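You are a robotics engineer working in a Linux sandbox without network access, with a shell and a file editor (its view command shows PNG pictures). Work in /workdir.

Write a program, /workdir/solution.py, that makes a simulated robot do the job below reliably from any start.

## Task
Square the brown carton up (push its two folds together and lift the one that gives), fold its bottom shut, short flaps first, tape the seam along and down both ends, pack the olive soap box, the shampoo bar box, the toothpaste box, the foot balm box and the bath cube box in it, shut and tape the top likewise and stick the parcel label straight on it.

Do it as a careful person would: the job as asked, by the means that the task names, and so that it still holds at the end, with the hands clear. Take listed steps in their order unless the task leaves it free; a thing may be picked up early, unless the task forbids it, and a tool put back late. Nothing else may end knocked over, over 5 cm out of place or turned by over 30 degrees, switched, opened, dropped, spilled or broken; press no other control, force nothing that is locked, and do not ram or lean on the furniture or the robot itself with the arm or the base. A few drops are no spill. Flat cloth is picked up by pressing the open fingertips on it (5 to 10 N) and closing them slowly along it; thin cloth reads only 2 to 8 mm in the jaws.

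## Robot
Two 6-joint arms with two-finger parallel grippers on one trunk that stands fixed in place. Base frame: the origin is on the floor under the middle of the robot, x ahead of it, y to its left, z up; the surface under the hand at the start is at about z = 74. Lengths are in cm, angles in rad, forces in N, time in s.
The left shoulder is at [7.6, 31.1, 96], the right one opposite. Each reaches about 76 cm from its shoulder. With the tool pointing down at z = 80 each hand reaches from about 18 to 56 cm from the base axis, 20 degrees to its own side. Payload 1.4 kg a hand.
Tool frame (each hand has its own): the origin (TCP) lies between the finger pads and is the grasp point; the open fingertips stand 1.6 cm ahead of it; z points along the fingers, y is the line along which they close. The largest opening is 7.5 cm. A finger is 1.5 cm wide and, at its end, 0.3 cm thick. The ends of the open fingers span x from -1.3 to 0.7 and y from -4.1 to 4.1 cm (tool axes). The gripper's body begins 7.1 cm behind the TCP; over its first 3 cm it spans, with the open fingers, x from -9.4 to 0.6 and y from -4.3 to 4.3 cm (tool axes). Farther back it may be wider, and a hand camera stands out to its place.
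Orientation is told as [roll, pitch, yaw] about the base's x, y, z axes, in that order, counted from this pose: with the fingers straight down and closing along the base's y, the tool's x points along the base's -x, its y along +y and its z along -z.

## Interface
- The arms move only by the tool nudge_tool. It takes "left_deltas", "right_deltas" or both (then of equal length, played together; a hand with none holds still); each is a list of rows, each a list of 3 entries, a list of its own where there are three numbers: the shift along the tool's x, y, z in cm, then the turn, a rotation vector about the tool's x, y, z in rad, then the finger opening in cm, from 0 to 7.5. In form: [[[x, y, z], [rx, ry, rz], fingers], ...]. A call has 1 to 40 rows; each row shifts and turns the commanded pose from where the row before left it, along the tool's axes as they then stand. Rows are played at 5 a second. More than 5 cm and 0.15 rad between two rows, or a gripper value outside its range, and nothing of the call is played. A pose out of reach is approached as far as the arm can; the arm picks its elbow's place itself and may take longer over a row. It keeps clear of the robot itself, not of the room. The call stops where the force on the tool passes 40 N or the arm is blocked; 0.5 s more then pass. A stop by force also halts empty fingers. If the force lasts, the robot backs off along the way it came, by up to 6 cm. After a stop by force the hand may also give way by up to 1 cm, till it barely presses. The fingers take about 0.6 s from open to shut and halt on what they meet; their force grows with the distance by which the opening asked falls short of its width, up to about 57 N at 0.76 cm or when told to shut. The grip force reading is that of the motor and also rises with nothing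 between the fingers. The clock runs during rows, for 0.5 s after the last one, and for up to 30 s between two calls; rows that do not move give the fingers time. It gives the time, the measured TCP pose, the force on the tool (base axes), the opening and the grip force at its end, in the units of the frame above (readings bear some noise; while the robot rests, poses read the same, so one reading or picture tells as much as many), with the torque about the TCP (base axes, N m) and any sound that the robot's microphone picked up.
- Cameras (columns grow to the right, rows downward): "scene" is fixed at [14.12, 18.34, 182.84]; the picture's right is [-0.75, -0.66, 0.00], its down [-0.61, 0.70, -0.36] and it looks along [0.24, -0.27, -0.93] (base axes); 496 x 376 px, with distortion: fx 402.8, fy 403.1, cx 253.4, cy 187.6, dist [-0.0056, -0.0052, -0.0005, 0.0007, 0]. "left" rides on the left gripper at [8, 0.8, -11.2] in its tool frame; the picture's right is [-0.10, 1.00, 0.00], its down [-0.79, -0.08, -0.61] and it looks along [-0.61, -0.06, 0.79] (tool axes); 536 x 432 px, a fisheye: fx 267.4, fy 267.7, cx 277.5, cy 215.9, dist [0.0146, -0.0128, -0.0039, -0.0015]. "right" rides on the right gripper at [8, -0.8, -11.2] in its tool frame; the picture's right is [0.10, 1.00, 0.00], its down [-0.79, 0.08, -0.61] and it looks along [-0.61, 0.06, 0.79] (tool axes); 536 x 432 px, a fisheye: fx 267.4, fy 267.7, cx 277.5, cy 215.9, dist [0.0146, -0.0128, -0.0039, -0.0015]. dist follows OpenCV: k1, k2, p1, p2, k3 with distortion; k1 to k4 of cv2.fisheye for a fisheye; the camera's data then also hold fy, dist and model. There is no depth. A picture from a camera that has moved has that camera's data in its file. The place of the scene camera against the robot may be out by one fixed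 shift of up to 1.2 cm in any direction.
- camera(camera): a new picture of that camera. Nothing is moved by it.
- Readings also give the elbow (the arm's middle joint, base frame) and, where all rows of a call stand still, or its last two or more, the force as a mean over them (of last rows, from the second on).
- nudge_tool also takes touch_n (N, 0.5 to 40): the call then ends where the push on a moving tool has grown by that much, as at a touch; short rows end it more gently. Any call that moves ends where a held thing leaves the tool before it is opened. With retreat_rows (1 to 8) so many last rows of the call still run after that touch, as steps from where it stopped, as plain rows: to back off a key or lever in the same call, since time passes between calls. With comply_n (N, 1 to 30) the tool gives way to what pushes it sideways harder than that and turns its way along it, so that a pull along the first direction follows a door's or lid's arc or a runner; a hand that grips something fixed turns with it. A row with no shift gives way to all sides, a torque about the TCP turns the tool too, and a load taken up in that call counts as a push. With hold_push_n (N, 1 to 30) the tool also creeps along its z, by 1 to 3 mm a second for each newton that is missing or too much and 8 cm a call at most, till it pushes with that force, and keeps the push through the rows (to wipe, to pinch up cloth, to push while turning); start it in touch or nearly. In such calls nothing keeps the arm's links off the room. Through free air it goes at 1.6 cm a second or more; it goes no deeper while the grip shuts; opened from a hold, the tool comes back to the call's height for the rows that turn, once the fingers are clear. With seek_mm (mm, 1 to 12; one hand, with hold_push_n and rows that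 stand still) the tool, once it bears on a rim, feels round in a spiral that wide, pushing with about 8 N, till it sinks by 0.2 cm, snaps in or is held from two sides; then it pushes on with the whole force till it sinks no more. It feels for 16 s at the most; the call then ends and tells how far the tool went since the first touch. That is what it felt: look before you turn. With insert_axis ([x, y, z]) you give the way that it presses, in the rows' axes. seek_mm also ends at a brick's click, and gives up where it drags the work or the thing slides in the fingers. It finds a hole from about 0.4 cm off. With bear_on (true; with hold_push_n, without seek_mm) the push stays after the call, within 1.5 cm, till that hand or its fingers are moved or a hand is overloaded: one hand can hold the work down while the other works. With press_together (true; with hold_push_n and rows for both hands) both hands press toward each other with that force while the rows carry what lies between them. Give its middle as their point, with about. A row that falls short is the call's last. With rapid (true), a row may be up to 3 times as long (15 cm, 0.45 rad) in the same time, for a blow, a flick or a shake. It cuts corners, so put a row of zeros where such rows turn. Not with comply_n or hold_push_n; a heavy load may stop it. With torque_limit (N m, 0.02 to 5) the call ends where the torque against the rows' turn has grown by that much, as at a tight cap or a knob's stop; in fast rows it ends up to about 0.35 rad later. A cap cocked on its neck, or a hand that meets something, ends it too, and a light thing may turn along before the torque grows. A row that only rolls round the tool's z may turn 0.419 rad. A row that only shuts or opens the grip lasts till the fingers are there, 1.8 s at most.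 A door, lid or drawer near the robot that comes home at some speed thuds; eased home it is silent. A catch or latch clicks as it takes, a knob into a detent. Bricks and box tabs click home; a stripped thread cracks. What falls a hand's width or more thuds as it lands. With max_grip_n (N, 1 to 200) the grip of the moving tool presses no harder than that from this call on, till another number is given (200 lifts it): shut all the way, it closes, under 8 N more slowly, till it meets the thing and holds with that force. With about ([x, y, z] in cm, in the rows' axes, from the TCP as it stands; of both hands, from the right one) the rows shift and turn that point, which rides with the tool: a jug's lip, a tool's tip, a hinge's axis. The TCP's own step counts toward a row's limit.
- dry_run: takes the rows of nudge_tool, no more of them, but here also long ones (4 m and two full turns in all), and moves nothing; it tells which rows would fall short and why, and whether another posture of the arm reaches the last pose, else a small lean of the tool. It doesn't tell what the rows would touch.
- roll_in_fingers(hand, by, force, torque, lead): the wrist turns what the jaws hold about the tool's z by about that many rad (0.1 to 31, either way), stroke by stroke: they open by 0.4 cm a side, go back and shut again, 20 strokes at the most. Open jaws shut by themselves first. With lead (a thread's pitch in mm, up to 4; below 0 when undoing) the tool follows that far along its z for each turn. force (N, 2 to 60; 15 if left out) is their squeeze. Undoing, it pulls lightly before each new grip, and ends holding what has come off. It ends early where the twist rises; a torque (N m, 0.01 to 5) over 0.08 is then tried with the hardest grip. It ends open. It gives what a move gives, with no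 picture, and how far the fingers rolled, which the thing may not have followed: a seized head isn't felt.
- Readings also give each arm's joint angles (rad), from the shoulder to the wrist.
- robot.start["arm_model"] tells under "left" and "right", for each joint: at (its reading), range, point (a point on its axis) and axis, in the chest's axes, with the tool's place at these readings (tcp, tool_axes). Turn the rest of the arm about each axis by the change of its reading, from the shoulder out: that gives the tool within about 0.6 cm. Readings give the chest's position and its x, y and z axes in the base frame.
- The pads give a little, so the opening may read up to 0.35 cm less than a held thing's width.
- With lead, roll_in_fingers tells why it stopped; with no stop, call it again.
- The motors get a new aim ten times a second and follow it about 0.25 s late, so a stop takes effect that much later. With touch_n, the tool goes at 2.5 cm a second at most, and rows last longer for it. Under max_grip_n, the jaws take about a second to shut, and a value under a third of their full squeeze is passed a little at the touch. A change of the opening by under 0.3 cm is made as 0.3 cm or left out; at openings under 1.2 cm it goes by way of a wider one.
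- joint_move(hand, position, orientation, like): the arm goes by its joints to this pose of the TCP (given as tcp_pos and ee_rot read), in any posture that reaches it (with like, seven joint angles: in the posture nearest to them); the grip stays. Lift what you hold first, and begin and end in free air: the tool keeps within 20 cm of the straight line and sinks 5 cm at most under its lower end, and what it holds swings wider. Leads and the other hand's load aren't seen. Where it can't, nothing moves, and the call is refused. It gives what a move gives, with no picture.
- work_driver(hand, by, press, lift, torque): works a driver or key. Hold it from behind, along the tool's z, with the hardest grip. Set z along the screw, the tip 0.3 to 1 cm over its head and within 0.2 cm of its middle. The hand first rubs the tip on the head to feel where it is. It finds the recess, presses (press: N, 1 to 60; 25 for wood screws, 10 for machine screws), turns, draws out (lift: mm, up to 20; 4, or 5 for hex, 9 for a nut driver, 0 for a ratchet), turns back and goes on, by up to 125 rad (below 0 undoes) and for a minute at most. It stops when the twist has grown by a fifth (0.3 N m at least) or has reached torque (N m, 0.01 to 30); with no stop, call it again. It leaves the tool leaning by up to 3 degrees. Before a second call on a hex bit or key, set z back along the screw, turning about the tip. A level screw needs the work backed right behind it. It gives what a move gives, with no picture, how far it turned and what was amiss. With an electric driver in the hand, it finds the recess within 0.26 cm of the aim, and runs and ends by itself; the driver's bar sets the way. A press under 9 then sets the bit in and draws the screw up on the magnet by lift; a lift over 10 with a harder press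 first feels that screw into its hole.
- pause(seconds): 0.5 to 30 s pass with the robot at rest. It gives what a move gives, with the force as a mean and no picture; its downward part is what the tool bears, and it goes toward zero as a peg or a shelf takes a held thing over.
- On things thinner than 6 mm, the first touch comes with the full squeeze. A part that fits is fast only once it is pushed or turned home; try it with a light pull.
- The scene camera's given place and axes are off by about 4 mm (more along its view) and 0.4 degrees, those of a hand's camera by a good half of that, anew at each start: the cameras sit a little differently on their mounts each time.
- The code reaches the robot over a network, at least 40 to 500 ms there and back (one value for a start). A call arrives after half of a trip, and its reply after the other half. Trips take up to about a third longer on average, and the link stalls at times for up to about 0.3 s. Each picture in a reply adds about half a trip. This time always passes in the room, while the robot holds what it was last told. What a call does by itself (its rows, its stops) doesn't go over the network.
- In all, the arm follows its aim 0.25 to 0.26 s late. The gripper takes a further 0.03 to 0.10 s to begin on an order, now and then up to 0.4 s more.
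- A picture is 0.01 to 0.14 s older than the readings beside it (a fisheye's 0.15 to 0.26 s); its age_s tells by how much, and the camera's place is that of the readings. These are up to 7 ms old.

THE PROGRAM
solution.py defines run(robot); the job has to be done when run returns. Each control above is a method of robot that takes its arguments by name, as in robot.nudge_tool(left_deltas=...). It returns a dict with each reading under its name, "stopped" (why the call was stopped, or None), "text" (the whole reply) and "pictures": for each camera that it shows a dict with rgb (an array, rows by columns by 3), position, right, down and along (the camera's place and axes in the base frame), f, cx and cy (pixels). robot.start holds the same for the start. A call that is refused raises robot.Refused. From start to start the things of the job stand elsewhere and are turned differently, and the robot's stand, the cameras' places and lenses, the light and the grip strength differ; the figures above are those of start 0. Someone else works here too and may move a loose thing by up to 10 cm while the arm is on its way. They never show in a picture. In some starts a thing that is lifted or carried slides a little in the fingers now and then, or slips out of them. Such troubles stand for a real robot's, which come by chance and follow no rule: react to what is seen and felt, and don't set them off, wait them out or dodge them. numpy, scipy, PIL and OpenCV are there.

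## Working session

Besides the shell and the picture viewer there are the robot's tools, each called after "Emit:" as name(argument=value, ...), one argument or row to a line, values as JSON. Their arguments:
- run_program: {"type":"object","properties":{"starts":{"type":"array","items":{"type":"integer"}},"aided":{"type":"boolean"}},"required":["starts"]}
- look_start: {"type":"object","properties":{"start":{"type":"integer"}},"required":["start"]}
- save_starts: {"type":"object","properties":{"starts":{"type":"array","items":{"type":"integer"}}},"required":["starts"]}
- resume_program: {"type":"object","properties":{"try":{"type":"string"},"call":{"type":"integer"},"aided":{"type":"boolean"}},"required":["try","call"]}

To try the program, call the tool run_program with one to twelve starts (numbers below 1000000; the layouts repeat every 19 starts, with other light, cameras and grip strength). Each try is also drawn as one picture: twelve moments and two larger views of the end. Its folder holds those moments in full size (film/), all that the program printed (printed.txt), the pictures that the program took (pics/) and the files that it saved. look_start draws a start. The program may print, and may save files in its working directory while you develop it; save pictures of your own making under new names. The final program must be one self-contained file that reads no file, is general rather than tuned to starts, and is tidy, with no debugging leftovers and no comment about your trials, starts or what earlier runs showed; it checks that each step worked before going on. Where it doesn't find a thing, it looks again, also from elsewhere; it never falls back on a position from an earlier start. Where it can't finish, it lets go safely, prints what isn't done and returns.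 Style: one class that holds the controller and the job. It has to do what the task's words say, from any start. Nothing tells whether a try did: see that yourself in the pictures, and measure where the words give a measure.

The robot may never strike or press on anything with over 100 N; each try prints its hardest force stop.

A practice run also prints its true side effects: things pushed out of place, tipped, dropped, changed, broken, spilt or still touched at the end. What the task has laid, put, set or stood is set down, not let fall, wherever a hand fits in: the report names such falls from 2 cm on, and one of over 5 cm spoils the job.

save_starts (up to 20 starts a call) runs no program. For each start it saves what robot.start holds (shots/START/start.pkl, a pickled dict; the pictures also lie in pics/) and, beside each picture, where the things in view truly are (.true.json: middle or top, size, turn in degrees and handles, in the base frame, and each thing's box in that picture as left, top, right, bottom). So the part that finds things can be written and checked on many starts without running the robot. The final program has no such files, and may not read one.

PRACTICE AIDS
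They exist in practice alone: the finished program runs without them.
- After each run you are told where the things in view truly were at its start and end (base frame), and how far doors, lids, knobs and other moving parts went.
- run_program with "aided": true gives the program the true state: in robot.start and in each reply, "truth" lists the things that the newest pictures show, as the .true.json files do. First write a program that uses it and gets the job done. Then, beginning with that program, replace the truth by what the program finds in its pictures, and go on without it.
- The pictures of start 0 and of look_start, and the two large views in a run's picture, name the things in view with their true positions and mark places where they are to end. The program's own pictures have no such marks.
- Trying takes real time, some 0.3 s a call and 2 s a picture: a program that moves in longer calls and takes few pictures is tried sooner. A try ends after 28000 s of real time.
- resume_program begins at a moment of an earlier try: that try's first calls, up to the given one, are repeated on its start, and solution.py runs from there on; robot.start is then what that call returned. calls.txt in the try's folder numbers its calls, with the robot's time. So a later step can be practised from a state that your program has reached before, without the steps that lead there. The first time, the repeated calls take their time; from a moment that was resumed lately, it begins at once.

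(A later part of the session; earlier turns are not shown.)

```bash
cd /workdir && cat src/a_head.py src/c_motion.py
```

```text
"""Makes up a flat carton, tapes its bottom, packs five boxes, tapes its top and labels it."""
import contextlib
import functools
import itertools
import re
from collections import namedtuple

import cv2
import numpy as np
from scipy import ndimage
from scipy.optimize import least_squares, minimize
from scipy.spatial.transform import Rotation

# ---- the robot (cm, N, rad; angles whose names end in _deg or that go to `turned` are degrees) ----
UP = np.array([0.0, 0.0, 1.0])
AHEAD = np.array([1.0, 0.0, 0.0])
SIDE = {"left": 1.0, "right": -1.0}
OTHER = {"left": "right", "right": "left"}
TOOL_DOWN = np.diag([-1.0, 1.0, -1.0])
LIMITS = np.array([[-2.58, 3.01], [-1.53, 2.05], [0.04, 3.05], [-1.53, 1.53], [0.04, 3.10], [-2.05, 2.05]])
STIFFNESS = np.array([80.0, 80.0, 80.0, 10.0, 10.0, 10.0]) * 100  # N cm / rad
MOST_LEAD = 11.0  # how far a command may lie beyond the tool before the arm counts as blocked
PARKED = np.array([-1.25, -0.1, 1.5, 1.35, 1.57, 0.0])
WORKING = np.array([0.0, 0.5, 1.7, 0.8, 1.57, 0.0])
SHOULDERS = {hand: np.array([6.0, 30.0 * side, 96.0]) for hand, side in SIDE.items()}
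TIP = np.array([-0.25, 0.0, 1.6])  # between the fingertips, tool axes
CAMERA = np.array([8.0, 0.0, -11.2])
TABLE = 74.0

# An arm: which side it is on, its shoulder, its true less its read joint angles, and how far its camera sits from
# its given place (tool axes).
Arm = namedtuple("Arm", "side shoulder offsets eye")
AS_READ = {hand: Arm(side, SHOULDERS[hand], np.zeros(6), np.zeros(3)) for hand, side in SIDE.items()}
# A tool pose with the finger opening, and the force that the tool is to put on things at its point `at`.
Aim = namedtuple("Aim", "p R gap push at", defaults=(None,) * 5)
Block = namedtuple("Block", "centre R half")
Load = namedtuple("Load", "balls centre weight")
# The carton: the middle of its walls; axes along its length, its width and up to the flaps that are next to be shut;
# the angle between its walls; whether the other end is shut; how far the next flaps are bent in, side by side.
Tube = namedtuple("Tube", "centre R shear shut flaps")
PLATE = Block(np.array([5.0, 0.0, 83.5]), np.eye(3), np.array([10.5, 40.5, 5.5]))  # on which the arms stand
BODY = [Block(np.array(centre, float), np.eye(3), np.array(half, float)) for centre, half in  # which the arms keep off
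        (((0, 0, 80), (16, 40, 10)), ((0, 0, 83), (17, 43.4, 3.8)), ((-5, 0, 140), (7, 5, 50)))]

# The postures (spin, forward, sideways) in which a hand's camera looks at the flat carton, where, and from how far.
SIGHTINGS = ((180, 0, 0, 0, 0, 28), (120, 0, -25, 5, 6, 25), (90, 15, 0, -4, -4, 30), (90, 45, 25, 6, 0, 26),
             (150, 30, 25, 8, -4, 26), (180, -15, 0, 6, 10, 24), (210, 30, -25, 8, 12, 26), (270, 45, -25, 3, -3, 27),
             (270, 15, 0, -5, 6, 30), (240, 0, 25, 0, 0, 26), (180, 15, 0, 12, 20, 32))

# ---- the things ----
LONG, WIDE, FLAP, CARD = 11.5, 8.0, 8.0, 0.35  # the carton's half length and half width inside, a flap, the card
HINGE = (4.7, 5.1)  # the creases of the short and the long flaps, from the middle of the walls
CARTON = ("carton", "walls", "short flaps", "long flaps")
BOXES = {"olive soap box": (8.2, 5.4, 3.0), "shampoo bar box": (5.8, 5.6, 3.0), "toothpaste box": (12.5, 3.6, 3.0),
         "foot balm box": (5.2, 5.0, 3.6), "bath cube box": (8.5, 4.6, 3.2)}
# Where the boxes go, in this order: how far toward the carton's left end, on which side of its middle, the inner
# edge's distance from that, how far the box leans when it is let go, and on how high a box it lies.
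PLACES = {"shampoo bar box": (-7.3, 1, 1.0, 24, 0), "foot balm box": (-7.5, -1, 0.7, 14, 0),
          "olive soap box": (0.7, 1, 1.1, 22, 0), "bath cube box": (0.6, -1, 0.7, 12, 0),
          "toothpaste box": (-3.5, 1, 1.6, 12, 3.0)}
# How far from the left shoulder each box may lie for the grip with which it is packed.
REACHES = {"bath cube box": 56, "olive soap box": 58, "toothpaste box": 66, "foot balm box": 68, "shampoo bar box": 68}
GUN_GRIP = np.array([-5.6, -1.66, -0.3])  # in the gun's axes: x to its nose, y to its roll, z off its side plate
GUN_ROLLER = np.array([14.15, -4.8, 0.0])
GUN_BALLS = np.array([(x, -1.66, 0, 1.8) for x in (-14, -11.5, -9)] + [(14.15, -4.8, z, 1.2) for z in (-1.7, 0, 1.7)]
                     + [(3.7 + 2.6 * np.cos(a), 1.05 + 2.6 * np.sin(a), 0, 2.8) for a in np.arange(6) * np.pi / 3]
                     + [(10.5, -3.3, z, 1.6) for z in (-1.4, 1.4)])
# Where the carton lies or stands, and its yaw: to be squared up, for its short flaps, for the tape, to be packed.
SITES = {"flat": (44.5, -11.0, -98), "fold": (41.0, -4.0, -90), "tape": (39.7, -7.0, -33), "pack": (40.0, 0.0, -41)}
SITE = [Block(np.array([x, y, TABLE]), Rotation.from_euler("z", yaw, degrees=True).as_matrix(), np.array([*half, 10.0]))
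        for x, y, yaw, half in ((0, -33, 0, (50, 50)), (0, -44, 0, (61, 50)), (50, 6, 45, (7.8, 7.8)))]  # kept free for that
HANDY = np.array([42.0, 25.0, TABLE])  # where the left hand takes a box with ease
LABEL = (11.4, 7.6, 0.02)


class Trouble(Exception):
    """A step that could not be done."""


class NoWay(Trouble):
    """A step for which the arms have no posture; nothing has been moved."""


def unit(v):
    v = np.asarray(v, float)
    return v / np.linalg.norm(v, axis=-1, keepdims=True)


def turned(axis, degrees):
    return cv2.Rodrigues(unit(axis) * np.radians(degrees))[0]


def rotvec(R):
    return Rotation.from_matrix(R).as_rotvec()


def heading(degrees):
    return np.array([np.cos(np.radians(degrees)), np.sin(np.radians(degrees)), 0.0])


def bearing(v):
    return float(np.degrees(np.arctan2(v[1], v[0])))


def wrapped(degrees, period=360.0):
    return (degrees + period / 2) % period - period / 2


def frame(z, x):
    """Axes with this z, and x as near the given one as can be."""
    z = unit(z)
    x = unit(np.asarray(x, float) - np.dot(x, z) * z)
    return np.column_stack([x, np.cross(z, x), z])


def leaning(toward, degrees, x):
    """Axes of a tool that points down, but by so many degrees toward a level direction."""
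    return frame(unit(toward) * np.sin(np.radians(degrees)) - UP * np.cos(np.radians(degrees)), x)


def tilted(spin, forward, sideways, ahead=AHEAD):
    """Axes of a tool with its x spun from a level direction, that points so far along it and to the left of it."""
    down = frame(-UP, turned(UP, spin) @ ahead)
    return turned(ahead, sideways) @ turned(np.cross(ahead, UP), forward) @ down


def blended(a, b, t):
    return a @ cv2.Rodrigues(rotvec(a.T @ b) * t)[0]


def graded(values, best=0.0, per=np.inf):
    """Values to choose from, each with a cost that grows away from the best."""
    return [(abs(value - best) / per, value) for value in values]


def choices(*lists):
    return sorted(((sum(cost for cost, _ in pick), tuple(value for _, value in pick))
                   for pick in itertools.product(*lists)), key=lambda choice: choice[0])


FLAP_POSTURES = choices(graded(range(90, 271, 15), 180, 300), graded(range(0, 51, 10), 40, 50),
                        graded(range(-45, 46, 15), 0, 60))


def fingertip(point, R, gap=None, push=None, at=TIP):
    """The aim that puts the tool's point `at` on `point`."""
    return Aim(np.asarray(point, float) - R @ at, R, gap, push, at)


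def dot(a, b):
    return np.sum(a * b, axis=-1)


def inverse_kinematics(arm, p, R):
    """Joint angles for tool poses, and how far they are from any limit (below zero: out of reach)."""
    s, x, z = arm.side, R[..., 0], R[..., 2]
    w = p - 4.4 * x - 16.62 * z - arm.shoulder
    swing = np.arctan2(w[..., 1], w[..., 0])
    out = np.stack([np.cos(swing), np.sin(swing), 0 * swing], -1)
    pitch = (np.arctan2(dot(z, out), z[..., 2]) + np.pi / 2) % (2 * np.pi) - np.pi / 2
    r = dot(w, out) - 2.0 - 7.4 * np.sin(pitch)
    h = w[..., 2] - 7.4 * np.cos(pitch)
    upper, fore, crank = 26.4, np.hypot(6.0, 24.5), np.arctan2(6.0, 24.5)
    span = np.hypot(r, h)
    bend = np.arccos(np.clip((span ** 2 - upper ** 2 - fore ** 2) / (2 * upper * fore), -1, 1))
    shoulder = np.arctan2(r, h) - np.arctan2(fore * np.sin(bend), upper + fore * np.cos(bend))
    across = np.cos(pitch)[..., None] * out - np.sin(pitch)[..., None] * UP
    q = np.stack([-s * swing, shoulder, bend + crank, pitch - shoulder - bend - crank,
                  np.arccos(np.clip(-s * dot(z, np.cross(UP, out)), -1, 1)),
                  -s * np.arctan2(dot(np.cross(across, x), z), dot(across, x))], -1) - arm.offsets
    stretch = np.minimum((upper + fore - span) / 10, 0.64 * (q[..., 2] - crank) * np.abs(q[..., 2] - crank))
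    stops = np.minimum(q - LIMITS[:, 0], LIMITS[:, 1] - q).min(-1)
    return q, np.minimum.reduce([stops, stretch, np.sin(q[..., 4]) - 0.12])


def chain(arm, q):
    """Points and axes of the six joints, and the tool's pose, for joint angles."""
    s, q = arm.side, (q + arm.offsets)[..., None]
    swing = -s * q[..., 0, :]
    out = np.concatenate([np.cos(swing), np.sin(swing), 0 * swing], -1)
    side = np.cross(UP, out)

    def along(angle):
        return np.sin(angle) * out + np.cos(angle) * UP

    fore = q[..., 1, :] + q[..., 2, :]
    pitch = fore + q[..., 3, :]
    base = arm.shoulder + 0 * out
    shoulder = base + 2 * out
    elbow = shoulder + 26.4 * along(q[..., 1, :])
    knuckle = elbow + 24.5 * along(fore) - 6 * along(fore + np.pi / 2)
    wrist = knuckle + 7.4 * along(pitch)
    across = along(pitch + np.pi / 2)
    z = -s * np.cos(q[..., 4, :]) * side + np.sin(q[..., 4, :]) * along(pitch)
    x = np.cos(q[..., 5, :]) * across - s * np.sin(q[..., 5, :]) * np.cross(z, across)
    points = np.stack([base, shoulder, elbow, knuckle, wrist, wrist], -2)
    axes = np.stack([-s * UP + 0 * out, side, side, side, -s * across, -s * z], -2)
    return points, axes, wrist + 4.4 * x + 16.62 * z, np.stack([x, np.cross(z, x), z], -1)


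def joint_torques(arm, q, point, force):
    points, axes = chain(arm, q)[:2]
    return np.cross(axes, point - points) @ force


def hand_balls(gap):
    """The gripper with its camera as balls (x, y, z, radius) in tool axes."""
    balls = [(-4.4, 0, z, 3.0) for z in (-11.5, -14.5, -17.5)]
    balls += [(x, y, -8.0, 1.6) for x in (-7.9, -5.6, -3.2, -0.9) for y in (-3.3, -1.1, 1.1, 3.3)]
    balls += [(9.0, 0, -11.7, 1.8), (6.5, 0, -12.5, 1.2), (4.0, 0, -13.0, 1.5), (1.2, 0, -13.5, 1.9)]
    for z, back, thick in ((1.3, -1.1, 0.4), (0.2, -1.9, 0.7), (-1.0, -3.0, 1.0), (-2.4, -4.3, 1.5),
                           (-4.0, -5.9, 2.3), (-5.6, -8.6, 3.0)):
        r = thick / 2
        for x in np.linspace(back + r, 0.6 - r, 2 if z > 0 else 3):
            balls += [(x, side * (gap / 2 + r), z, r) for side in (-1, 1)]
    return np.array(balls)


def arm_balls(arm, q, tool):
    """Centres and radii of balls that cover an arm and what is given in its tool axes."""
    points, axes, p, R = chain(arm, q)
    shoulder, elbow, knuckle, wrist = (points[..., k, :] for k in (1, 2, 3, 4))
    outward = arm.side * axes[..., 4, :]
    crank = np.cross(unit(knuckle - elbow), axes[..., 2, :])
    links = [(shoulder + (elbow - shoulder) * t, 4.5) for t in (0.4, 0.6, 0.8, 1.0)]
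    links += [(elbow + (knuckle - elbow) * t + crank * 5 * (1 - t), 4.0) for t in (0.15, 0.35, 0.55, 0.7, 0.85, 1.0)]
    links += [(wrist, 3.7), (wrist + 4.0 * outward, 3.9), (wrist + 7.0 * outward, 3.9)]
    centres = np.concatenate([np.stack([c for c, _ in links], -2),
                              p[..., None, :] + tool[:, :3] @ np.swapaxes(R, -1, -2)], -2)
    return centres, np.concatenate([[r for _, r in links], tool[:, 3]])


def block_distance(block, points):
    beyond = np.abs((points - block.centre) @ block.R) - block.half
    return np.linalg.norm(np.maximum(beyond, 0), axis=-1) + np.minimum(beyond.max(-1), 0)


def body_gap(aim, blocks):
    """How far the gripper's body keeps from these blocks."""
    balls = hand_balls(aim.gap)
    balls = balls[balls[:, 2] < -6]
    return min((block_distance(block, aim.p + balls[:, :3] @ aim.R.T) - balls[:, 3]).min() for block in blocks)


def side_of(tube, k):
    """The middle of a wall's upper crease, and the way out of the wall. Sides 0 and 2 are the carton's ends."""
    slant = heading(tube.shear)
    sign = 1 if k < 2 else -1
    out = sign * (np.array([0.0, 1.0, 0.0]) if k % 2 else np.cross(slant, UP))
    middle = sign * (WIDE * slant if k % 2 else LONG * AHEAD) + out * CARD / 2
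    return tube.centre + tube.R @ (middle + HINGE[k % 2] * UP), tube.R @ out


def flap_of(tube, k, bent=None, end=1):
    """A flap at the upper end (1) or the lower one (-1)."""
    crease, out = side_of(tube, k)
    axis = end * tube.R[:, 2]
    R = turned(np.cross(out, axis), tube.flaps[k] if bent is None else bent) @ frame(axis, out)
    crease = crease + (1 - end) * HINGE[k % 2] * axis
    return Block(crease + R[:, 2] * FLAP / 2, R, np.array([CARD / 2, (WIDE, LONG)[k % 2] - CARD, FLAP / 2]))


def panels(tube):
    """The four walls, the four lower flaps and the four upper ones."""
    walls = [Block(crease - HINGE[k % 2] * tube.R[:, 2], frame(tube.R[:, 2], out),
                   np.array([CARD / 2, (WIDE, LONG)[k % 2], HINGE[k % 2]]))
             for k, (crease, out) in enumerate(side_of(tube, k) for k in range(4))]
    return walls + [flap_of(tube, k, 90 * tube.shut, -1) for k in range(4)] + [flap_of(tube, k) for k in range(4)]


def corners(blocks):
    signs = np.array(list(itertools.product((-1, 1), repeat=3)))
    return np.vstack([block.centre + (signs * block.half) @ block.R.T for block in blocks])


def on_table(tube, lift=0.0):
    return tube._replace(centre=tube.centre + (TABLE + lift - corners(panels(tube))[:, 2].min()) * UP)


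def tumbled(tube):
    """The other ways in which a carton can rest when it has rolled over its long edges."""
    ways = [on_table(tube._replace(R=turned(tube.R[:, 0], angle) @ tube.R)) for angle in (90, 180, 270)]
    return [way for way in ways if tube.shut or way.R[2, 2] > -0.5]


def part_shut(tube):
    """A standing carton with its upper flaps at each stage of being shut."""
    first, second = (bent if 50 < bent < 105 else 90 for bent in tube.flaps[::2])
    stages = [(0, 0, 0, 0), (first, 0, second, 0), (90, 50, 90, 0), (90, 0, 90, 50), (90, 50, 90, 50), (90, 90, 90, 90)]
    return [on_table(tube._replace(flaps=flaps)) for flaps in stages]


def outline(blocks, step=2.0):
    """Points along all edges of these blocks."""
    points = []
    for block in blocks:
        for axis in range(3):
            line = np.linspace(-1, 1, int(2 * block.half[axis] / step) + 2)
            grid = np.meshgrid(*(line if k == axis else (-1, 1) for k in range(3)))
            points.append(block.centre + (np.stack(grid, -1).reshape(-1, 3) * block.half) @ block.R.T)
    return np.vstack(points)


class CartonPacker:
    """The controller of the two arms, and the job."""

    def __init__(self, robot):
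        self.robot = robot
        self.last = robot.start
        self.random = np.random.default_rng(1)
        self.held, self.carrying = dict.fromkeys(SIDE), dict.fromkeys(SIDE)
< truncated lines 312-400 >
...zip(poses, poses[1:])):
                size = max(np.linalg.norm(b[0] - a[0]) / step, np.linalg.norm(rotvec(a[1].T @ b[1])) / turn)
                counts[k] = max(counts[k], int(np.ceil(size - 1e-6)))
        rows = {}
        for hand, path in paths.items():
            aims = [self.between(a, b, (k + 1) / n) for a, b, n in zip(path, path[1:], counts) for k in range(n)]
            rows[hand] = [(aim, self.command(hand, aim)) for aim in aims + [aims[-1]] * rest]
            if min(self.reach(hand, *zip(*(pose for _, pose in rows[hand]))), self.solved(hand, aims)[1].min()) < -0.005:
                raise Trouble(f"the {hand} arm does not reach far enough")
        for first in range(0, int(counts.sum()) + rest, 40):
            if self.play({hand: r[first:first + 40] for hand, r in rows.items()}, options):
                return False
        return True

    def play(self, rows, options):
        """One call of the robot. Tells whether it ended early."""
        deltas = {}
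        for hand, steps in rows.items():
            p, R = self.sent[hand]
            deltas[hand + "_deltas"] = []
            for aim, (next_p, next_R) in steps:
                shift, twist = R.T @ (next_p - p), rotvec(R.T @ next_R)
                shift *= min(1.0, 4.95 / max(np.linalg.norm(shift), 1e-9))
                twist *= min(1.0, 0.149 / max(np.linalg.norm(twist), 1e-9))
                deltas[hand + "_deltas"].append([shift.tolist(), twist.tolist(), min(float(aim.gap), 7.5)])
                p, R = p + R @ shift, R @ Rotation.from_rotvec(twist).as_matrix()
            self.aim[hand], self.sent[hand] = steps[-1][0], (p, R)
        self.last = self.robot.nudge_tool(**deltas, **options)
        short, stop = re.search(r".*out of reach.*", self.last["text"]), self.last["stopped"] or ""
        lost = [(hand, self.carrying[hand][0]) for hand in SIDE if self.carrying[hand] and f"({hand} hand): the held" in stop]
        for hand, _ in lost:
            self.held[hand] = self.carrying[hand] = None
        self.body_margin += 0.7 * bool(short and "body" in short.group())
        for hand in SIDE if stop else rows if short else ():
            self.start_afresh(hand)
        if lost or short:
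            raise Trouble(f"the {lost[0][1]} has slipped out of the fingers" if lost else "a move fell short: " + short.group())
        return bool(stop)

    def wait(self, seconds):
        self.last = self.robot.pause(seconds=seconds)

    def fingers(self, hand, gap, rest=3, **options):
        self.move(**{hand: self.aim[hand]._replace(gap=gap)}, rest=rest, **options)

    def come_down(self, hand):
        """Makes up for the height that the joints' friction has left a hand short of its aim."""
        high = self.pose(hand)[0][2] - self.aim[hand].p[2]
        if high > 0.6:
            with contextlib.suppress(Trouble):
                self.move(**{hand: self.shifted(hand, -min(high, 1.5) * UP)})
            print("      came down", F([high, self.pose(hand)[0][2] - self.aim[hand].p[2] - min(high, 1.5)], 2))  #dbg

    def shifted(self, hand, by, gap=None):
        """The present aim, shifted and without its push."""
        return Aim(self.aim[hand].p + by, self.aim[hand].R, gap)

    # ---------------------------------------------------------------- keeping clear of things

    def tool_balls(self, hand, gap=None):
        load = self.held[hand]
        if load:
            return np.vstack([hand_balls(self.opening(hand)), load.balls])
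        return hand_balls(self.aim[hand].gap if gap is None else gap)

    @contextlib.contextmanager
    def unloaded(self, hand):
        """For planning how to set down what a hand holds."""
        load, self.held[hand] = self.held[hand], None
        try:
            yield
        finally:
            self.held[hand] = load

    def solved(self, hand, aims):
        """The joint angles for these aims, and how far they are from any limit."""
        return inverse_kinematics(self.arms[hand], np.array([aim.p for aim in aims]), np.array([aim.R for aim in aims]))

    @staticmethod
    def reach(hand, places, axes):
        """How far from any limit these commands keep."""
        return inverse_kinematics(AS_READ[hand], np.array(places), np.array(axes))[1].min()

    def joints(self, hand):
        return self.solved(hand, [self.aim[hand]])[0][0]

    def arms_apart(self, hand, q, other_q, gap=None, other_gap=None):
        mine, my_radii = arm_balls(self.arms[hand], q, self.tool_balls(hand, gap))
        its, its_radii = arm_balls(self.arms[OTHER[hand]], other_q, self.tool_balls(OTHER[hand], other_gap))
        squares = (dot(mine, mine)[..., :, None] + dot(its, its)[..., None, :]
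                   - 2 * mine @ np.swapaxes(its, -1, -2))
        return (np.sqrt(np.maximum(squares, 0)) - my_radii[:, None] - its_radii).min((-1, -2)) - 1.5

    def clearance(self, hand, q, gap=None, ignore=()):
        """The least distance of the arm at these joint angles from the table, the things and the robot."""
        tool = self.tool_balls(hand, gap)
        (centres, radii), read = arm_balls(self.arms[hand], q, tool), arm_balls(AS_READ[hand], q, tool)[0]
        distance = np.minimum.reduce([block_distance(block, read) for block in BODY]) - self.body_margin
        if "table" not in ignore:
            distance = np.minimum(distance, centres[..., 2] - TABLE)
        for name, blocks in self.blocks.items():
            if name not in ignore:
                for block in blocks:
                    distance = np.minimum(distance, block_distance(block, centres))
        least = (distance - radii).min(-1)
        own = np.linalg.norm(read[..., 13:, None, :] - read[..., None, :8, :], axis=-1)
        least = np.minimum(least, (own - radii[13:, None] - radii[:8]).min((-1, -2)) + 1.0)
        least = np.minimum(least, (np.linalg.norm(read[..., 10:, :] - SHOULDERS[hand], axis=-1) - radii[10:]).min(-1) - 7.0)
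        if "arm" not in ignore:
            least = np.minimum(least, self.arms_apart(hand, q, self.joints(OTHER[hand]), gap))
        return least

    def rate(self, hand, aims, ignore=(), gap=None):
        """How well the arm reaches all these aims (rad), and how clear it keeps there (cm)."""
        q, margins = self.solved(hand, aims)
        reach = margins.min()
        if len(q) > 1 and np.abs(np.diff(q[:, 3:], axis=0)).max() > 2.0:
            reach = -1.0
        if reach < 0.02:
            return reach, -99.0
        if any(aim.push is not None for aim in aims):
            reach = min(reach, self.reach(hand, *zip(*(self.command(hand, aim) for aim in aims))))
        return reach, self.clearance(hand, q, aims[0].gap if gap is None else gap, ignore).min()

    def ranked(self, hand, plan, options, ignore=(), need=0.3, enough=2.5, count=1):
        """The options whose aims, as `plan` gives them, cost least, are well reached and keep clear."""
        found = []
        for cost, option in options:
            if len(found) == count and -cost <= found[-1][0]:
                break
            aims = plan(hand, *option)
            reach, clear = self.rate(hand, aims, ignore)
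            if reach > 0.03 and clear >= need:
                found.append((-cost - 4 * max(0.25 - reach, 0) - 0.5 * max(enough - clear, 0), option, aims))
                found = sorted(found, key=lambda f: -f[0])[:count]
        return found

    def choose(self, hands, plan, options, what, **rules):
        """The best hand and option."""
        found = [(score, hand, option) for hand in hands
                 for score, option, _ in self.ranked(hand, plan, options, **rules)]
        if not found:
            raise NoWay(f"there is no way to {what}")
        print("   choose", what, re.sub(r"np.float64.([-0-9]+(.[0-9]{1,2})?)[0-9]*.", r"\1", str(found)))  #dbg
        return max(found, key=lambda f: f[0])[1:]

    def choose_pair(self, plan, options, what, ignore=(), count=12, **rules):
        """An option for each hand, such that the arms keep apart while they go through them together."""
        options = options if isinstance(options, dict) else dict.fromkeys(SIDE, options)
        found = {hand: [(score, option, self.solved(hand, aims)[0], aims[0].gap) for score, option, aims in
                        self.ranked(hand, plan, options[hand], (*ignore, "arm"), count=count, **rules)] for hand in SIDE}
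        best, best_score = None, -np.inf
        for left, right in itertools.product(found["left"], found["right"]):
            if left[0] + right[0] > best_score:
                apart = self.arms_apart("left", left[2], right[2], left[3], right[3]).min()
                score = left[0] + right[0] - 0.5 * max(2.0 - apart, 0)
                if apart > 0 and score > best_score:
                    best, best_score = {"left": left[1], "right": right[1]}, score
        if not best:
            raise NoWay(f"there is no way to {what}")
        print("   pair", what, round(best_score, 2), best, [F(self.rate(h, plan(h, *best[h]), (*ignore, "arm")), 2) for h in SIDE])  #dbg
        return best

    def route(self, hand, goal, gap, ignore):
        """Joint angles of a free way from where the arm is to the goal."""
        start = self.joints(hand)
        at_ends = self.clearance(hand, np.array([start, goal]), gap, ignore)

        def line(a, b):
            return np.linspace(a, b, int(np.abs(b - a).max() / 0.04) + 2)

        def spare(q):
            off = np.abs(q[:, None] - np.array([start, goal])).max(-1)
            return self.clearance(hand, q, gap, ignore) - np.minimum(3.0, (at_ends - 0.3 + 4 * off).min(-1))

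        def free(a, b):
            return spare(line(a, b)).min() >= 0

        straight = line(start, goal)
        arch = np.abs(np.sin(np.linspace(0, np.pi, len(straight))))[:, None] ** 0.6 * [0, -1, 0, 0, 0, 0]
        ways = [way for way in (straight + rise * min(len(straight) / 15, 1) * arch for rise in (0, 0.14, 0.3))
                if spare(way).min() >= 0 and way[:, 1].min() > LIMITS[1, 0]]
        if ways:
            return max(ways, key=lambda way: np.minimum(spare(way), 4.0).mean())
        usual = np.array([[-1.6, -0.9, 0.3, -9, 0.3, -9], [1.3, 1.2, 2.4, 9, 2.8, 9], start, goal])
        low = np.maximum(LIMITS[:, 0] + 0.05, usual.min(0))
        high = np.minimum(LIMITS[:, 1] - 0.05, usual.max(0) + 0.15)
        trees = [[(start, None)], [(goal, None)]]
        for k in range(1500):
            tree, facing = trees[k % 2], trees[1 - k % 2]
            target = self.random.uniform(low, high)
            if k % 4 < 2:
                near = tree[self.random.integers(len(tree))][0]
                target = np.clip(near + self.random.normal([0, -0.25, -0.1, 0.1, 0, 0], 0.25), low, high)
            parent = min(tree, key=lambda node: np.linalg.norm(node[0] - target))
            q = parent[0] + (target - parent[0]) * min(1.0, 0.7 / np.linalg.norm(target - parent[0]))
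            if not free(parent[0], q):
                continue
            tree.append((q, parent))
            across = min(facing, key=lambda node: np.linalg.norm(node[0] - q))
            if free(q, across[0]):
                halves = []
                for node in (tree[-1], across)[::1 if k % 2 == 0 else -1]:
                    halves.append([])
                    while node:
                        halves[-1].append(node[0])
                        node = node[1]
                way = np.vstack([line(a, b)[:-1] for a, b in itertools.pairwise(halves[0][::-1] + halves[1])] + [goal])
                for _ in range(30):
                    a, b = sorted(self.random.integers(len(way), size=2))
                    if b > a + 2 and free(way[a], way[b]):
                        way = np.vstack([way[:a], line(way[a], way[b]), way[b + 1:]])
                return way
        raise Trouble(f"the {hand} arm finds no free way")

    def paced(self, hand, way, count=None):
        """So many joint angles along a way, a row each, that the tool goes evenly and slows down at the end."""
        p, R = chain(self.arms[hand], way)[2:]
        turns = np.linalg.norm(rotvec(np.swapaxes(R[:-1], 1, 2) @ R[1:]), axis=1)
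        sizes = np.maximum.reduce([np.linalg.norm(np.diff(p, axis=0), axis=1) / 3.8, turns / 0.125,
                                   np.abs(np.diff(way, axis=0)).max(1) / 0.2])
        gone = np.concatenate([[0], np.cumsum(sizes + 1e-6)])
        steps = np.cumsum([*np.ones(max((count or int(gone[-1]) + 3) - 3, 0)), 0.6, 0.3, 0.1])
        marks = gone[-1] * steps / steps[-1]
        return np.column_stack([np.interp(marks, gone, angles) for angles in way.T])

    def travel(self, left=None, right=None, ignore=(), rest=0):
        """Takes one hand or both through free air to their aims."""
        aims = {hand: self.completed(hand, aim)[-1] for hand, aim in (("left", left), ("right", right))
                if aim is not None}
        goals = {}
        for hand, aim in aims.items():
            goals[hand], margin = inverse_kinematics(self.arms[hand], aim.p, aim.R)
            if margin < 0:
                raise Trouble(f"the {hand} arm does not reach far enough")
        gaps = {hand: max(aim.gap, self.aim[hand].gap) for hand, aim in aims.items()}
        both = len(aims) == 2
        ways = {hand: self.route(hand, goals[hand], gaps[hand], tuple(ignore) + ("arm",) * both) for hand in aims}
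        count = max(len(self.paced(hand, way)) for hand, way in ways.items())
        ways = {hand: self.paced(hand, way, count) for hand, way in ways.items()}
        if both:
            apart = self.arms_apart("left", ways["left"], ways["right"])
            if apart.min() < min(3.0, apart[0] - 0.3, apart[-1] - 0.3):
                order = sorted(aims, key=lambda h: -self.arms_apart(h, goals[h], self.joints(OTHER[h])))
                for hand in order:
                    self.travel(**{hand: aims[hand]}, ignore=ignore, rest=rest)
                return
        paths = {hand: [Aim(p, R, aims[hand].gap, None, np.zeros(3)) for p, R in zip(*chain(self.arms[hand], way)[2:])]
                 for hand, way in ways.items()}
        if not self.move(**paths, step=4.9, turn=0.148, rest=rest):
            nearly = all(np.abs(self.joints(hand) - goals[hand]).max() < 0.2 for hand in aims)
            if not (nearly and self.move(**aims, step=1.0, turn=0.04, rest=rest)):
                raise Trouble("an arm met something on its way")

    def is_parked(self, hand):
        return np.abs(self.joints(hand) - self.parked[hand]).max() < 0.1

    def park(self, *hands):
        away = [hand for hand in hands or SIDE if not self.is_parked(hand)]
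        if away:
            self.travel(**{hand: Aim(*chain(self.arms[hand], self.parked[hand])[2:]) for hand in away})
        for hand in away:
            if np.linalg.norm(self.pose(hand)[0] - self.aim[hand].p) > 2.5:
                self.wait(1)
                print("!! RESYNC", hand, F(self.pose(hand)[0] - self.aim[hand].p))  #dbg
                self.start_afresh(hand)
```

```bash
cd /workdir && sed -n 1,105p src/c_motion.py
```

```text
class CartonPacker:
    """The controller of the two arms, and the job."""

    def __init__(self, robot):
        self.robot = robot
        self.last = robot.start
        self.random = np.random.default_rng(1)
        self.held, self.carrying = dict.fromkeys(SIDE), dict.fromkeys(SIDE)
        self.arms = dict(AS_READ)
        self.aim, self.sent = {hand: Aim(gap=self.opening(hand)) for hand in SIDE}, {}
        for hand in SIDE:
            self.take_up(hand)
            self.sent[hand] = self.command(hand, self.aim[hand])
        self.blocks, self.scene_shift, self.body_margin = {}, np.zeros(3), 0.0
        self.carton = self.table = self.spots = self.gun_home = None
        self.poses, self.sizes, self.parked, self.packed = {}, dict(BOXES), dict.fromkeys(SIDE, PARKED), []
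        self.tries, self.creased, self.roller_offset, self.roller_trim = 0, False, 0.0, 0.0

    # ---------------------------------------------------------------- moving the arms

    def read_joints(self, hand):
        R = Rotation.from_euler("xyz", self.last[hand + "_ee_rot"]).as_matrix() @ TOOL_DOWN
        return inverse_kinematics(AS_READ[hand], np.array(self.last[hand + "_tcp_pos"], float), R)[0]

    def pose(self, hand):
        """The tool's pose, as far as it is known."""
        return chain(self.arms[hand], self.read_joints(hand))[2:]

    def point(self, hand, at=TIP):
        p, R = self.pose(hand)
        return p + R @ at

    def opening(self, hand):
        return float(self.last[hand + "_finger_gap"])

    def take_up(self, hand):
        """Goes on from where the hand stands."""
        self.aim[hand] = Aim(*self.pose(hand), self.aim[hand].gap, np.zeros(3), TIP)

    def start_afresh(self, hand):
        """Sets the robot's own commanded pose, which a stop leaves unknown, to where the hand stands."""
        self.take_up(hand)
        self.sent[hand] = p, R = self.command(hand, self.aim[hand])
        with contextlib.suppress(self.robot.Refused):
            self.robot.joint_move(hand=hand, position=p.tolist(), like=self.last[hand + "_joint angles"],
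                                  orientation=Rotation.from_matrix(R @ TOOL_DOWN.T).as_euler("xyz").tolist())

    def command(self, hand, aim):
        """The pose to ask for, so that the soft joints give the aim under its push and the held weight."""
        arm, load, torque = self.arms[hand], self.held[hand], np.zeros(6)
        q = inverse_kinematics(arm, aim.p, aim.R)[0]
        if aim.push is not None and np.any(aim.push):
            torque += joint_torques(arm, q, aim.p + aim.R @ (TIP if aim.at is None else aim.at), aim.push)
        if load:
            torque += joint_torques(arm, q, aim.p + aim.R @ load.centre, load.weight * UP)
        if torque.any():
            torque *= min(1.0, MOST_LEAD / max(np.linalg.norm(chain(arm, q + torque / STIFFNESS)[2] - aim.p), 1.0))
        return chain(AS_READ[hand], q + torque / STIFFNESS)[2:]

    def felt(self, hand, at=TIP):
        """The force that the tool puts on things at its point `at`, from how far the joints have given."""
        arm, load, q, (p, R) = self.arms[hand], self.held[hand], self.read_joints(hand), self.pose(hand)
        torque = (inverse_kinematics(AS_READ[hand], *self.sent[hand])[0] - q) * STIFFNESS
        if load:
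            torque -= joint_torques(arm, q, p + R @ load.centre, load.weight * UP)
        trust = 1 / np.array([50.0, 50.0, 50.0, 8.0, 8.0, 8.0])
        levers = joint_torques(arm, q, p + R @ at, np.eye(3))
        return np.linalg.lstsq(levers * trust[:, None], torque * trust, rcond=None)[0]

    def completed(self, hand, path):
        """The path from the present aim on, with what each aim leaves open filled in."""
        full = [self.aim[hand]]
        for aim in [path] if isinstance(path, Aim) else path:
            before = full[-1]
            full.append(Aim(before.p if aim.p is None else np.asarray(aim.p, float),
                            before.R if aim.R is None else aim.R,
                            before.gap if aim.gap is None else aim.gap,
                            np.zeros(3) if aim.push is None else np.asarray(aim.push, float),
                            before.at if aim.at is None else aim.at))
        return full

    @staticmethod
    def between(a, b, t):
        R = blended(a.R, b.R, t)
        point = (1 - t) * (a.p + a.R @ b.at) + t * (b.p + b.R @ b.at)
        return Aim(point - R @ b.at, R, b.gap, (1 - t) * a.push + t * b.push, b.at)

    def move(self, left=None, right=None, step=3.0, turn=0.11, rest=0, **options):
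        """Takes one hand or both through their aims, leg by leg together."""
        paths = {hand: self.completed(hand, path) for hand, path in (("left", left), ("right", right))
                 if path is not None}
        legs = max(len(path) for path in paths.values()) - 1
        counts = np.ones(legs, int)
        for hand, path in paths.items():
            path += [path[-1]] * (legs + 1 - len(path))
            poses = [self.sent[hand]] + [self.command(hand, aim) for aim in path[1:]]
            for k, (a, b) in enumerate(zip(poses, poses[1:])):
                size = max(np.linalg.norm(b[0] - a[0]) / step, np.linalg.norm(rotvec(a[1].T @ b[1])) / turn)
                counts[k] = max(counts[k], int(np.ceil(size - 1e-6)))
        rows = {}
        for hand, path in paths.items():
            aims = [self.between(a, b, (k + 1) / n) for a, b, n in zip(path, path[1:], counts) for k in range(n)]
            rows[hand] = [(aim, self.command(hand, aim)) for aim in aims + [aims[-1]] * rest]
            if min(self.reach(hand, *zip(*(pose for _, pose in rows[hand]))), self.solved(hand, aims)[1].min()) < -0.005:
```

```bash
cd /workdir && cat src/d_see.py
```

```text
    # ---------------------------------------------------------------- seeing

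    def look(self, camera):
        """A new picture, with the camera where it is known to be."""
        picture = self.robot.camera(camera=camera)["pictures"][camera]
        balls = []
        for hand in SIDE:
            tool = self.tool_balls(hand, self.opening(hand))
            centres, radii = arm_balls(self.arms[hand], self.read_joints(hand),
                                       tool[tool[:, 0] < 1] if hand == camera else tool)
            balls.append(np.column_stack([centres, radii + (0.25 if hand == camera else 1.5)]))
        view = developed(picture, np.vstack(balls))
        if camera == "scene":
            return view._replace(position=view.position - self.scene_shift)
        (read_p, read_R), (p, R) = chain(AS_READ[camera], self.read_joints(camera))[2:], self.pose(camera)
        return view._replace(position=p + R @ ((view.position - read_p) @ read_R + self.arms[camera].eye),
                             R=R @ read_R.T @ view.R)

    def screens(self, *but):
        """What may hide a thing or be taken for it."""
        but += CARTON if "flat" in but or "label" in but else ()
        names = ("feeder", "leaflet", "gun", "toothpaste box", "walls", "short flaps", "long flaps")
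        return [PLATE] + [block for name in names if name not in but for block in self.blocks.get(name, ())]

    def set_pose(self, name, pose):
        self.poses[name] = np.array(pose, float)
        if name == "flat":
            u = heading(pose[2])
            self.note(on_table(Tube(np.array([*pose[:2], 0.0]), np.column_stack([u, UP, np.cross(u, UP)]), 2.0, False,
                                    (0, 0, 0, 0))))
        else:
            self.blocks[name] = moved(bulk_of(name, self.sizes.get(name)), *pose)

    def refine(self, name, view, pose, wide=1.0, size=None, turn=5.0):
        """Fits a thing's edges to a picture, from this pose on. Tells whether they lie on edges there."""
        size = size or self.sizes.get(name)
        parts = [("white", [SHEET])] if name == "leaflet" else looks_of(name, size)
        colours, blocks = zip(*((colour, block) for colour, blocks in parts for block in blocks))
        screens = self.screens(name)
        values, rise = [*pose, 0.0], 0.6 if view.lens[3] else 0.01
        for spread in ((0.5 * wide, 0.5 * wide, turn, rise), (0.25 * wide, 0.25 * wide, 0.6 * turn, rise / 2)):
            fit = fit_edges(lambda v: (view, moved(blocks, *v)), colours, values, spread, screens, rounds=3)
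            values, pose, support = fit.values, fit.values[:3], fit.support
        self.dbg_found(name, view, F(values[3]), support, pose)  #dbg
        shown = min(in_sight(view, outline(moved(blocks, *pose)), [PLATE]).mean() for _, blocks in parts)
        on_robot = block_distance(BODY[0], np.array([*pose[:2], TABLE + 6])) < -3
        if support < {"leaflet": 0.4, "feeder": 0.5}.get(name, 0.65) or shown < 0.25 or on_robot:
            return False
        if name in self.poses and name not in ("gun", "feeder"):
            period = 90 if size and size[0] < size[1] + 0.5 else 180
            pose[2] = self.poses[name][2] + wrapped(pose[2] - self.poses[name][2], period)
        self.sizes[name] = size
        self.set_pose(name, pose)
        return True

    def find(self, name, view, near=None, reach=16):
        """Looks for a thing on the table in a picture, all over or near a place. Tells whether it is there."""
        screens, found = self.screens(name), []
        yaws = {"gun": range(-120, 240 if self.tries else 91, 10), "feeder": range(-90, 91, 10), "leaflet": range(-70, 71, 5),
                "flat": range(-175, 0, 5)}.get(name, range(0, 180, 10))
        askew = {"leaflet": 22, "feeder": 75}.get(name, 180)
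        middle, reach = ((45, -10), 64) if near is None else (near, reach)
        for k, size in enumerate(stances(name)[:3 if self.tries else 1]):
            parts = looks_of(name, size)
            score, *pose = search(view, parts, np.array(middle, float), reach, yaws, screens, askew)
            if np.hypot(*np.subtract(pose[:2], middle)) > 2:
                score, *pose = search(view, parts, np.array(pose[:2]), 5, yaws, screens, askew)
            if name in self.poses:
                unturned = search(view, parts, np.array(pose[:2]), 5, [self.poses[name][2]], screens, askew)
                score, *pose = unturned if unturned[0] > score - 0.04 else (score, *pose)
            found.append((score - 0.04 * (k > 0), pose, size))
        self.score = max(found)[0]; self.scores = [f[0] for f in found]  #dbg
        least = {"leaflet": 0.15, "gun": 0.55}.get(name, 0.42 if name in BOXES and not view.lens[3] else 0.28)
        return any(score > least and self.refine(name, view, pose, 4.0 if name == "leaflet" else 1.0, size)
                   for score, pose, size in sorted(found, reverse=True))

    def confirm(self, name, camera, turn=5.0):
        """Takes a last look at a thing before the hand goes for it."""
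        before, view = self.poses[name], self.look(camera)
        doubtful = self.tries and name in BOXES
        if not (doubtful and self.find(name, view, before[:2], 12) or self.refine(name, view, before, 1.6, None, turn)
                or self.find(name, view, before[:2], 12)):
            raise Trouble(f"the {name} is not where it was")
        if np.linalg.norm((self.poses[name] - before) * [1, 1, 0.1]) > 4:
            raise Trouble(f"the {name} has been moved")

    def locate(self, name, view=None):
        """Finds a thing with the scene camera, or else with the hands' cameras."""
        if view is None:
            self.park()
            view = self.look("scene")
        if name in self.poses and self.find(name, view, self.poses[name][:2], 12) or self.find(name, view):
            return
        spots = [(38, -55), (55, -48), (20, -55), (60, -30), (42, -10), (24, 5), (62, 0), (28, 28), (55, 25), (42, 45)]
        likely = self.poses.get(name, (42, 25) if name in BOXES else (44, -48))[:2]
        for spot in sorted([likely, *spots], key=lambda spot: np.hypot(*np.subtract(spot, likely))):
            hand = "left" if spot[1] > 0 else "right"
            if self.look_at(hand, np.array([*spot, TABLE]), 34) and self.find(name, self.look(hand), spot, 22):
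                return
        raise Trouble(f"the {name} is not to be seen")

    def look_at(self, hand, target, far, like=(180, 10, 0), face=UP, slant=60):
        """Brings a hand's camera to look at a point on a face of something, at no more than that slant and in a posture
        like the given one. Tells whether there is a way to."""
        sight = heading(25 if face[2] else 39) @ [[0, 0, 1], [-1, 0, 0], [0, 0, 0]]

        def axes(*posture):
            return tilted(*posture, unit((target - SHOULDERS[hand]) * [1, 1, 0]))

        def plan(_, *posture):
            return [fingertip(target - far * axes(*posture) @ sight, axes(*posture), 7.5, None, CAMERA)]

        options = choices(graded(range(0, 360, 30), like[0], 100), graded(range(-30, 61, 15), like[1], 60),
                          graded(range(-50, 51, 25), like[2], 80))
        options = [(cost, posture) for cost, posture in options if -axes(*posture) @ sight @ face > heading(slant)[0]]
        found = self.ranked(hand, plan, options, need=2.0, enough=4.0)
        if found:
            self.travel(**{hand: found[0][2][0]}, rest=2)
        return bool(found)

    def choose_parking(self):
        """Chooses for each arm the posture at rest in which it hides least of the table from the scene camera."""
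        view = self.look("scene")
        grid = np.array([(x, y, TABLE + 5) for x in range(20, 75, 5) for y in range(-60, 46, 5)])

        def worth(hand, q):
            centres, radii = arm_balls(self.arms[hand], q, hand_balls(7.5))
            return in_sight(view._replace(balls=np.column_stack([centres, radii + 2.5])), grid).sum() + 3 * q[0]

        for hand in SIDE:
            postures = [np.array([swing, *PARKED[1:]]) for swing in (PARKED[0], -1.6, -1.95, -2.3)]
            self.parked[hand] = max(postures, key=functools.partial(worth, hand))

    def survey(self):
        """Finds all things, and how the arms and the scene camera are out."""
        self.choose_parking()
        self.park()
        view = self.look("scene")
        names = ("leaflet", "feeder", "gun", "flat", *BOXES)
        missing = [name for name in names if not self.find(name, view)]
        if "flat" in missing:
            self.locate("flat", view)
        shift = np.zeros(3)
        for hand in SIDE:
            shift[:2] += self.calibrate(hand, [name for name in names if name not in missing and name != "leaflet"]) / 2
            self.park(hand)
        self.shift_scene(shift)
        view = self.look("scene")
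        for name in names[1:]:
            self.locate(name, view)
        beyond = self.poses["gun"][:2] + 22 * unit(self.poses["gun"][:2] - self.poses["flat"][:2])
        self.table = table_outline(view, [pose[:2] for pose in (*self.poses.values(), beyond)],
                                   self.poses.get("leaflet", [None])[-1])
        grid = np.array([(x, y, TABLE + 1.5) for x in np.arange(22, 71, 2.5) for y in np.arange(-5, 56, 2.5)])
        self.spots = grid[in_sight(view, grid, [PLATE])]

    def shift_scene(self, shift):
        """Takes the scene camera, and all that was measured against it, to be out by so much."""
        self.scene_shift = self.scene_shift + shift
        for hand in SIDE:
            self.arms[hand] = self.arms[hand]._replace(shoulder=self.arms[hand].shoulder - shift)
            self.aim[hand] = self.aim[hand]._replace(p=self.aim[hand].p - shift)
        for name, pose in self.poses.items():
            self.set_pose(name, pose - shift)

    def calibrate(self, hand, names):
        """Looks at the things in several postures, and works out how the arm differs from its readings.
        Gives how far from its place the scene camera shows the arm's foot."""
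        parts = [(colour, block) for name in names if name != "flat" for colour, blocks in looks_of(name)
                 for block in moved(blocks, *self.poses[name])] + [("card", block) for block in panels(self.carton)]
        colours, blocks = zip(*parts)
        side, sightings, errors = SIDE[hand], [], np.zeros(12)

        def arm_with(values):
            """The arm for errors that are counted in their usual sizes. Its tool is near to where it is read."""
            offsets = np.radians([0, 0.4, 0.6, 0, 0, 0] + values[:6] * [0.8, 0.6, 0.6, 3.5, 1.7, 1.7])
            astray = chain(AS_READ[hand], WORKING + offsets)[2] - chain(AS_READ[hand], WORKING)[2]
            return Arm(side, SHOULDERS[hand] - astray + values[6:9] * [0.9, 1.0, 0.3], offsets, 0.25 * values[9:])

        def misses(values):
            arm, (q, seen_p, seen_R, weights) = arm_with(values), map(np.array, zip(*sightings))
            p, R = chain(arm, q)[2:]
            off = np.hstack([p + R @ arm.eye - seen_p, np.degrees(rotvec(R @ np.swapaxes(seen_R, 1, 2)))])
            off = np.einsum("nij,nj->ni", weights, off)
            return np.append(values, off / (1 + dot(off, off)[:, None] / 16) ** 0.4)

        middle = np.array([*self.carton.centre[:2], TABLE]) + [0, 6 * side, 0]
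        for *like, x, y, far in SIGHTINGS:
            if not self.look_at(hand, middle + [x, side * y, 0], far, like):
                continue
            view, (p, R) = self.look(hand), self.pose(hand)
            p = p + R @ self.arms[hand].eye

            def model(values):
                twist, tcp = cv2.Rodrigues(np.radians(values[3:]))[0], p + values[:3]
                balls = np.column_stack([tcp + (view.balls[:, :3] - p) @ twist.T, view.balls[:, 3]])
                return view._replace(position=tcp + twist @ (view.position - p), R=twist @ view.R, balls=balls), blocks

            fit = fit_edges(model, colours, np.zeros(6), [1.0] * 3 + [3.5] * 3, [PLATE], folds=0.3, rounds=7)
            print("   calibrate", hand, F(fit.values), F(fit.support, 2), fit.count)  #dbg
            if fit.support > 0.6 and fit.count > 80:
                spread = fit.covariance + np.diag([0.12] * 3 + [0.25] * 3) ** 2
                sightings.append((self.read_joints(hand), p + fit.values[:3],
                                  cv2.Rodrigues(np.radians(fit.values[3:]))[0] @ R, np.linalg.inv(np.linalg.cholesky(spread))))
                errors, q = least_squares(misses, errors).x, self.joints(hand)
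                self.arms[hand] = arm_with(errors)
                self.aim[hand] = Aim(*chain(self.arms[hand], q)[2:], self.aim[hand].gap, np.zeros(3), TIP)
        if len(sightings) < 4:
            raise Trouble(f"the {hand} hand's camera does not show the things as they are expected")
        print("   offsets", F(errors), "misses", F(np.linalg.norm(misses(errors)[12:].reshape(-1, 6), axis=1)))  #dbg
        return errors[6:8] * [0.9, 1.0]

    def carton_evidence(self):
        """A new picture of the scene camera, what may hide the carton in it, and where it shows the carton."""
        view, screens = self.look("scene"), self.screens(*CARTON, "toothpaste box")
        boxes = [block for name in BOXES if name not in self.packed for block in self.blocks.get(name, ())]
        evidence = card_evidence(view, screens + boxes)
        if self.carton.shut:
            evidence[ndimage.binary_fill_holes(evidence > 0) & (evidence < 0)] = 0
        return view, screens, evidence

    def approach(self, **aims):
        """Takes hands to the carton, and makes sure that it is still there."""
        self.travel(**aims)
        view, _, evidence = self.carton_evidence()
        here, (best, tube) = match_carton(view, evidence, self.carton, 1.5)[0], match_carton(view, evidence, self.carton, 12)
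        print("      still", F([best / max(here, 1), np.linalg.norm(tube.centre - self.carton.centre)], 2))  #dbg
        if best > 1.15 * here and np.linalg.norm(tube.centre - self.carton.centre) > 3:
            raise Trouble("the carton has been moved")

    def see_carton(self, *others):
        """Finds the carton about where it is taken to be or farther off, as it is taken to be or in another shape.
        Its flaps show too poorly from above to be judged by the picture. Gives the picture."""
        self.park()
        view, screens, evidence = self.carton_evidence()
        found, expected = [], self.carton
        for turns, reach, doubt in ((range(-12, 13, 4), 6, 0.0), (range(-90, 90, 6), 25, 0.03)):
            for shape in (expected, *others):
                tube, support = self.fit_carton(view, evidence, screens, shape, turns, reach)
                agreement = self.carton_agrees(view, evidence, tube)
                odd = max(shape.flaps) < 30 and not self.top_agrees(view, tube)
                unlikely = 0.02 * (shape is not expected) + 0.12 * (shape.R[:2, 2] @ expected.R[:2, 2] < -0.5)
                found.append((agreement + 0.25 * support - doubt - unlikely - 0.2 * odd, agreement, support, tube))
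            score, agreement, support, tube = max(found, key=lambda f: f[0])
            if agreement > 0.88 and support > 0.6 and score > 1.02:
                break
        self.dbg_carton(view, expected, tube, support, agreement, [f[0] for f in found])  #dbg
        if agreement < 0.8:
            raise Trouble("the carton is not in a shape that can be made out")
        self.note(on_table(tube._replace(flaps=expected.flaps)))
        return view

    @staticmethod
    def carton_agrees(view, evidence, tube):
        """The share of the carton's picture, as seen or as modelled, in which the two agree."""
        mask = shadow_of(view, panels(tube)) > 0
        regions = ndimage.label(ndimage.binary_opening(evidence > 0.1))[0]
        seen = np.isin(regions, regions[mask]) & (regions > 0)
        hull = cv2.fillConvexPoly(np.uint8(mask), cv2.convexHull(np.int32(project(view, corners(panels(tube))))), 1)
        seen &= mask | (hull == 0)
        mask &= evidence != 0
        return (mask & seen).sum() / max((mask | seen).sum(), 1)

    @staticmethod
    def top_agrees(view, tube):
        """Whether the carton's top shows what it should: a plain wall, the taped bottom or the way in."""
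        blocks, upright = panels(tube), round(tube.R[2, 2])
        middle = tube.centre if upright else max(blocks[:4], key=lambda wall: wall.centre[2]).centre
        along, aside = np.meshgrid(np.arange(-8, 8.1), np.arange(-4, 4.1))
        pixels = project(view, [*middle[:2], corners(blocks)[:, 2].max()] + along[..., None] * tube.R[:, 0]
                         + aside[..., None] * np.cross(UP, tube.R[:, 0]))
        tan, light = sampled(view.tint @ unit(TINTS["tape"]), pixels), sampled(view.light, pixels)
        tape, card = (tan > 0.62) & (light > -0.7), (tan > 0.2) & (light > -0.38)
        print('      top', upright, F([np.mean(tape | card), tape.mean()], 2))  #dbg
        shown = 1 if np.mean(tape | card) < 0.7 else -1 if tape.mean() > 0.15 else 0
        return shown == upright

    @staticmethod
    def fit_carton(view, evidence, screens, shape, turns, reach):
        """The best fit of the carton, turned by any of these angles and shifted by up to `reach`, and its support."""
        def changed(tube, x=0.0, y=0.0, turn=0.0, shear=0.0, *bends):
            return on_table(tube._replace(centre=tube.centre + [x, y, 0], R=turned(UP, turn) @ tube.R, shear=tube.shear + shear,
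                                          flaps=tuple(np.add(tube.flaps, bends or 0))))

        loose = not shape.shut and max(shape.flaps) < 60
        shears = [s for s in range(-24, 25, 8) if 0 < shape.shear + s < 140] if loose else [0]
        _, tube = max((match_carton(view, evidence, changed(shape, 0, 0, turn, shear), reach)
                       for turn in turns for shear in shears), key=lambda found: found[0])
        for scale in (1.0, 0.5):
            spread = scale * np.array([0.6, 0.6, 3.0, 5.0 if loose else 2.5 - 2.4 * tube.shut, *[12.0] * 4])
            fit = fit_edges(lambda v: (view, panels(changed(tube, *v))), ["card"] * 12, np.zeros(8), spread, screens, rounds=3)
            tube = changed(tube, *fit.values)
        return tube, fit.support
```

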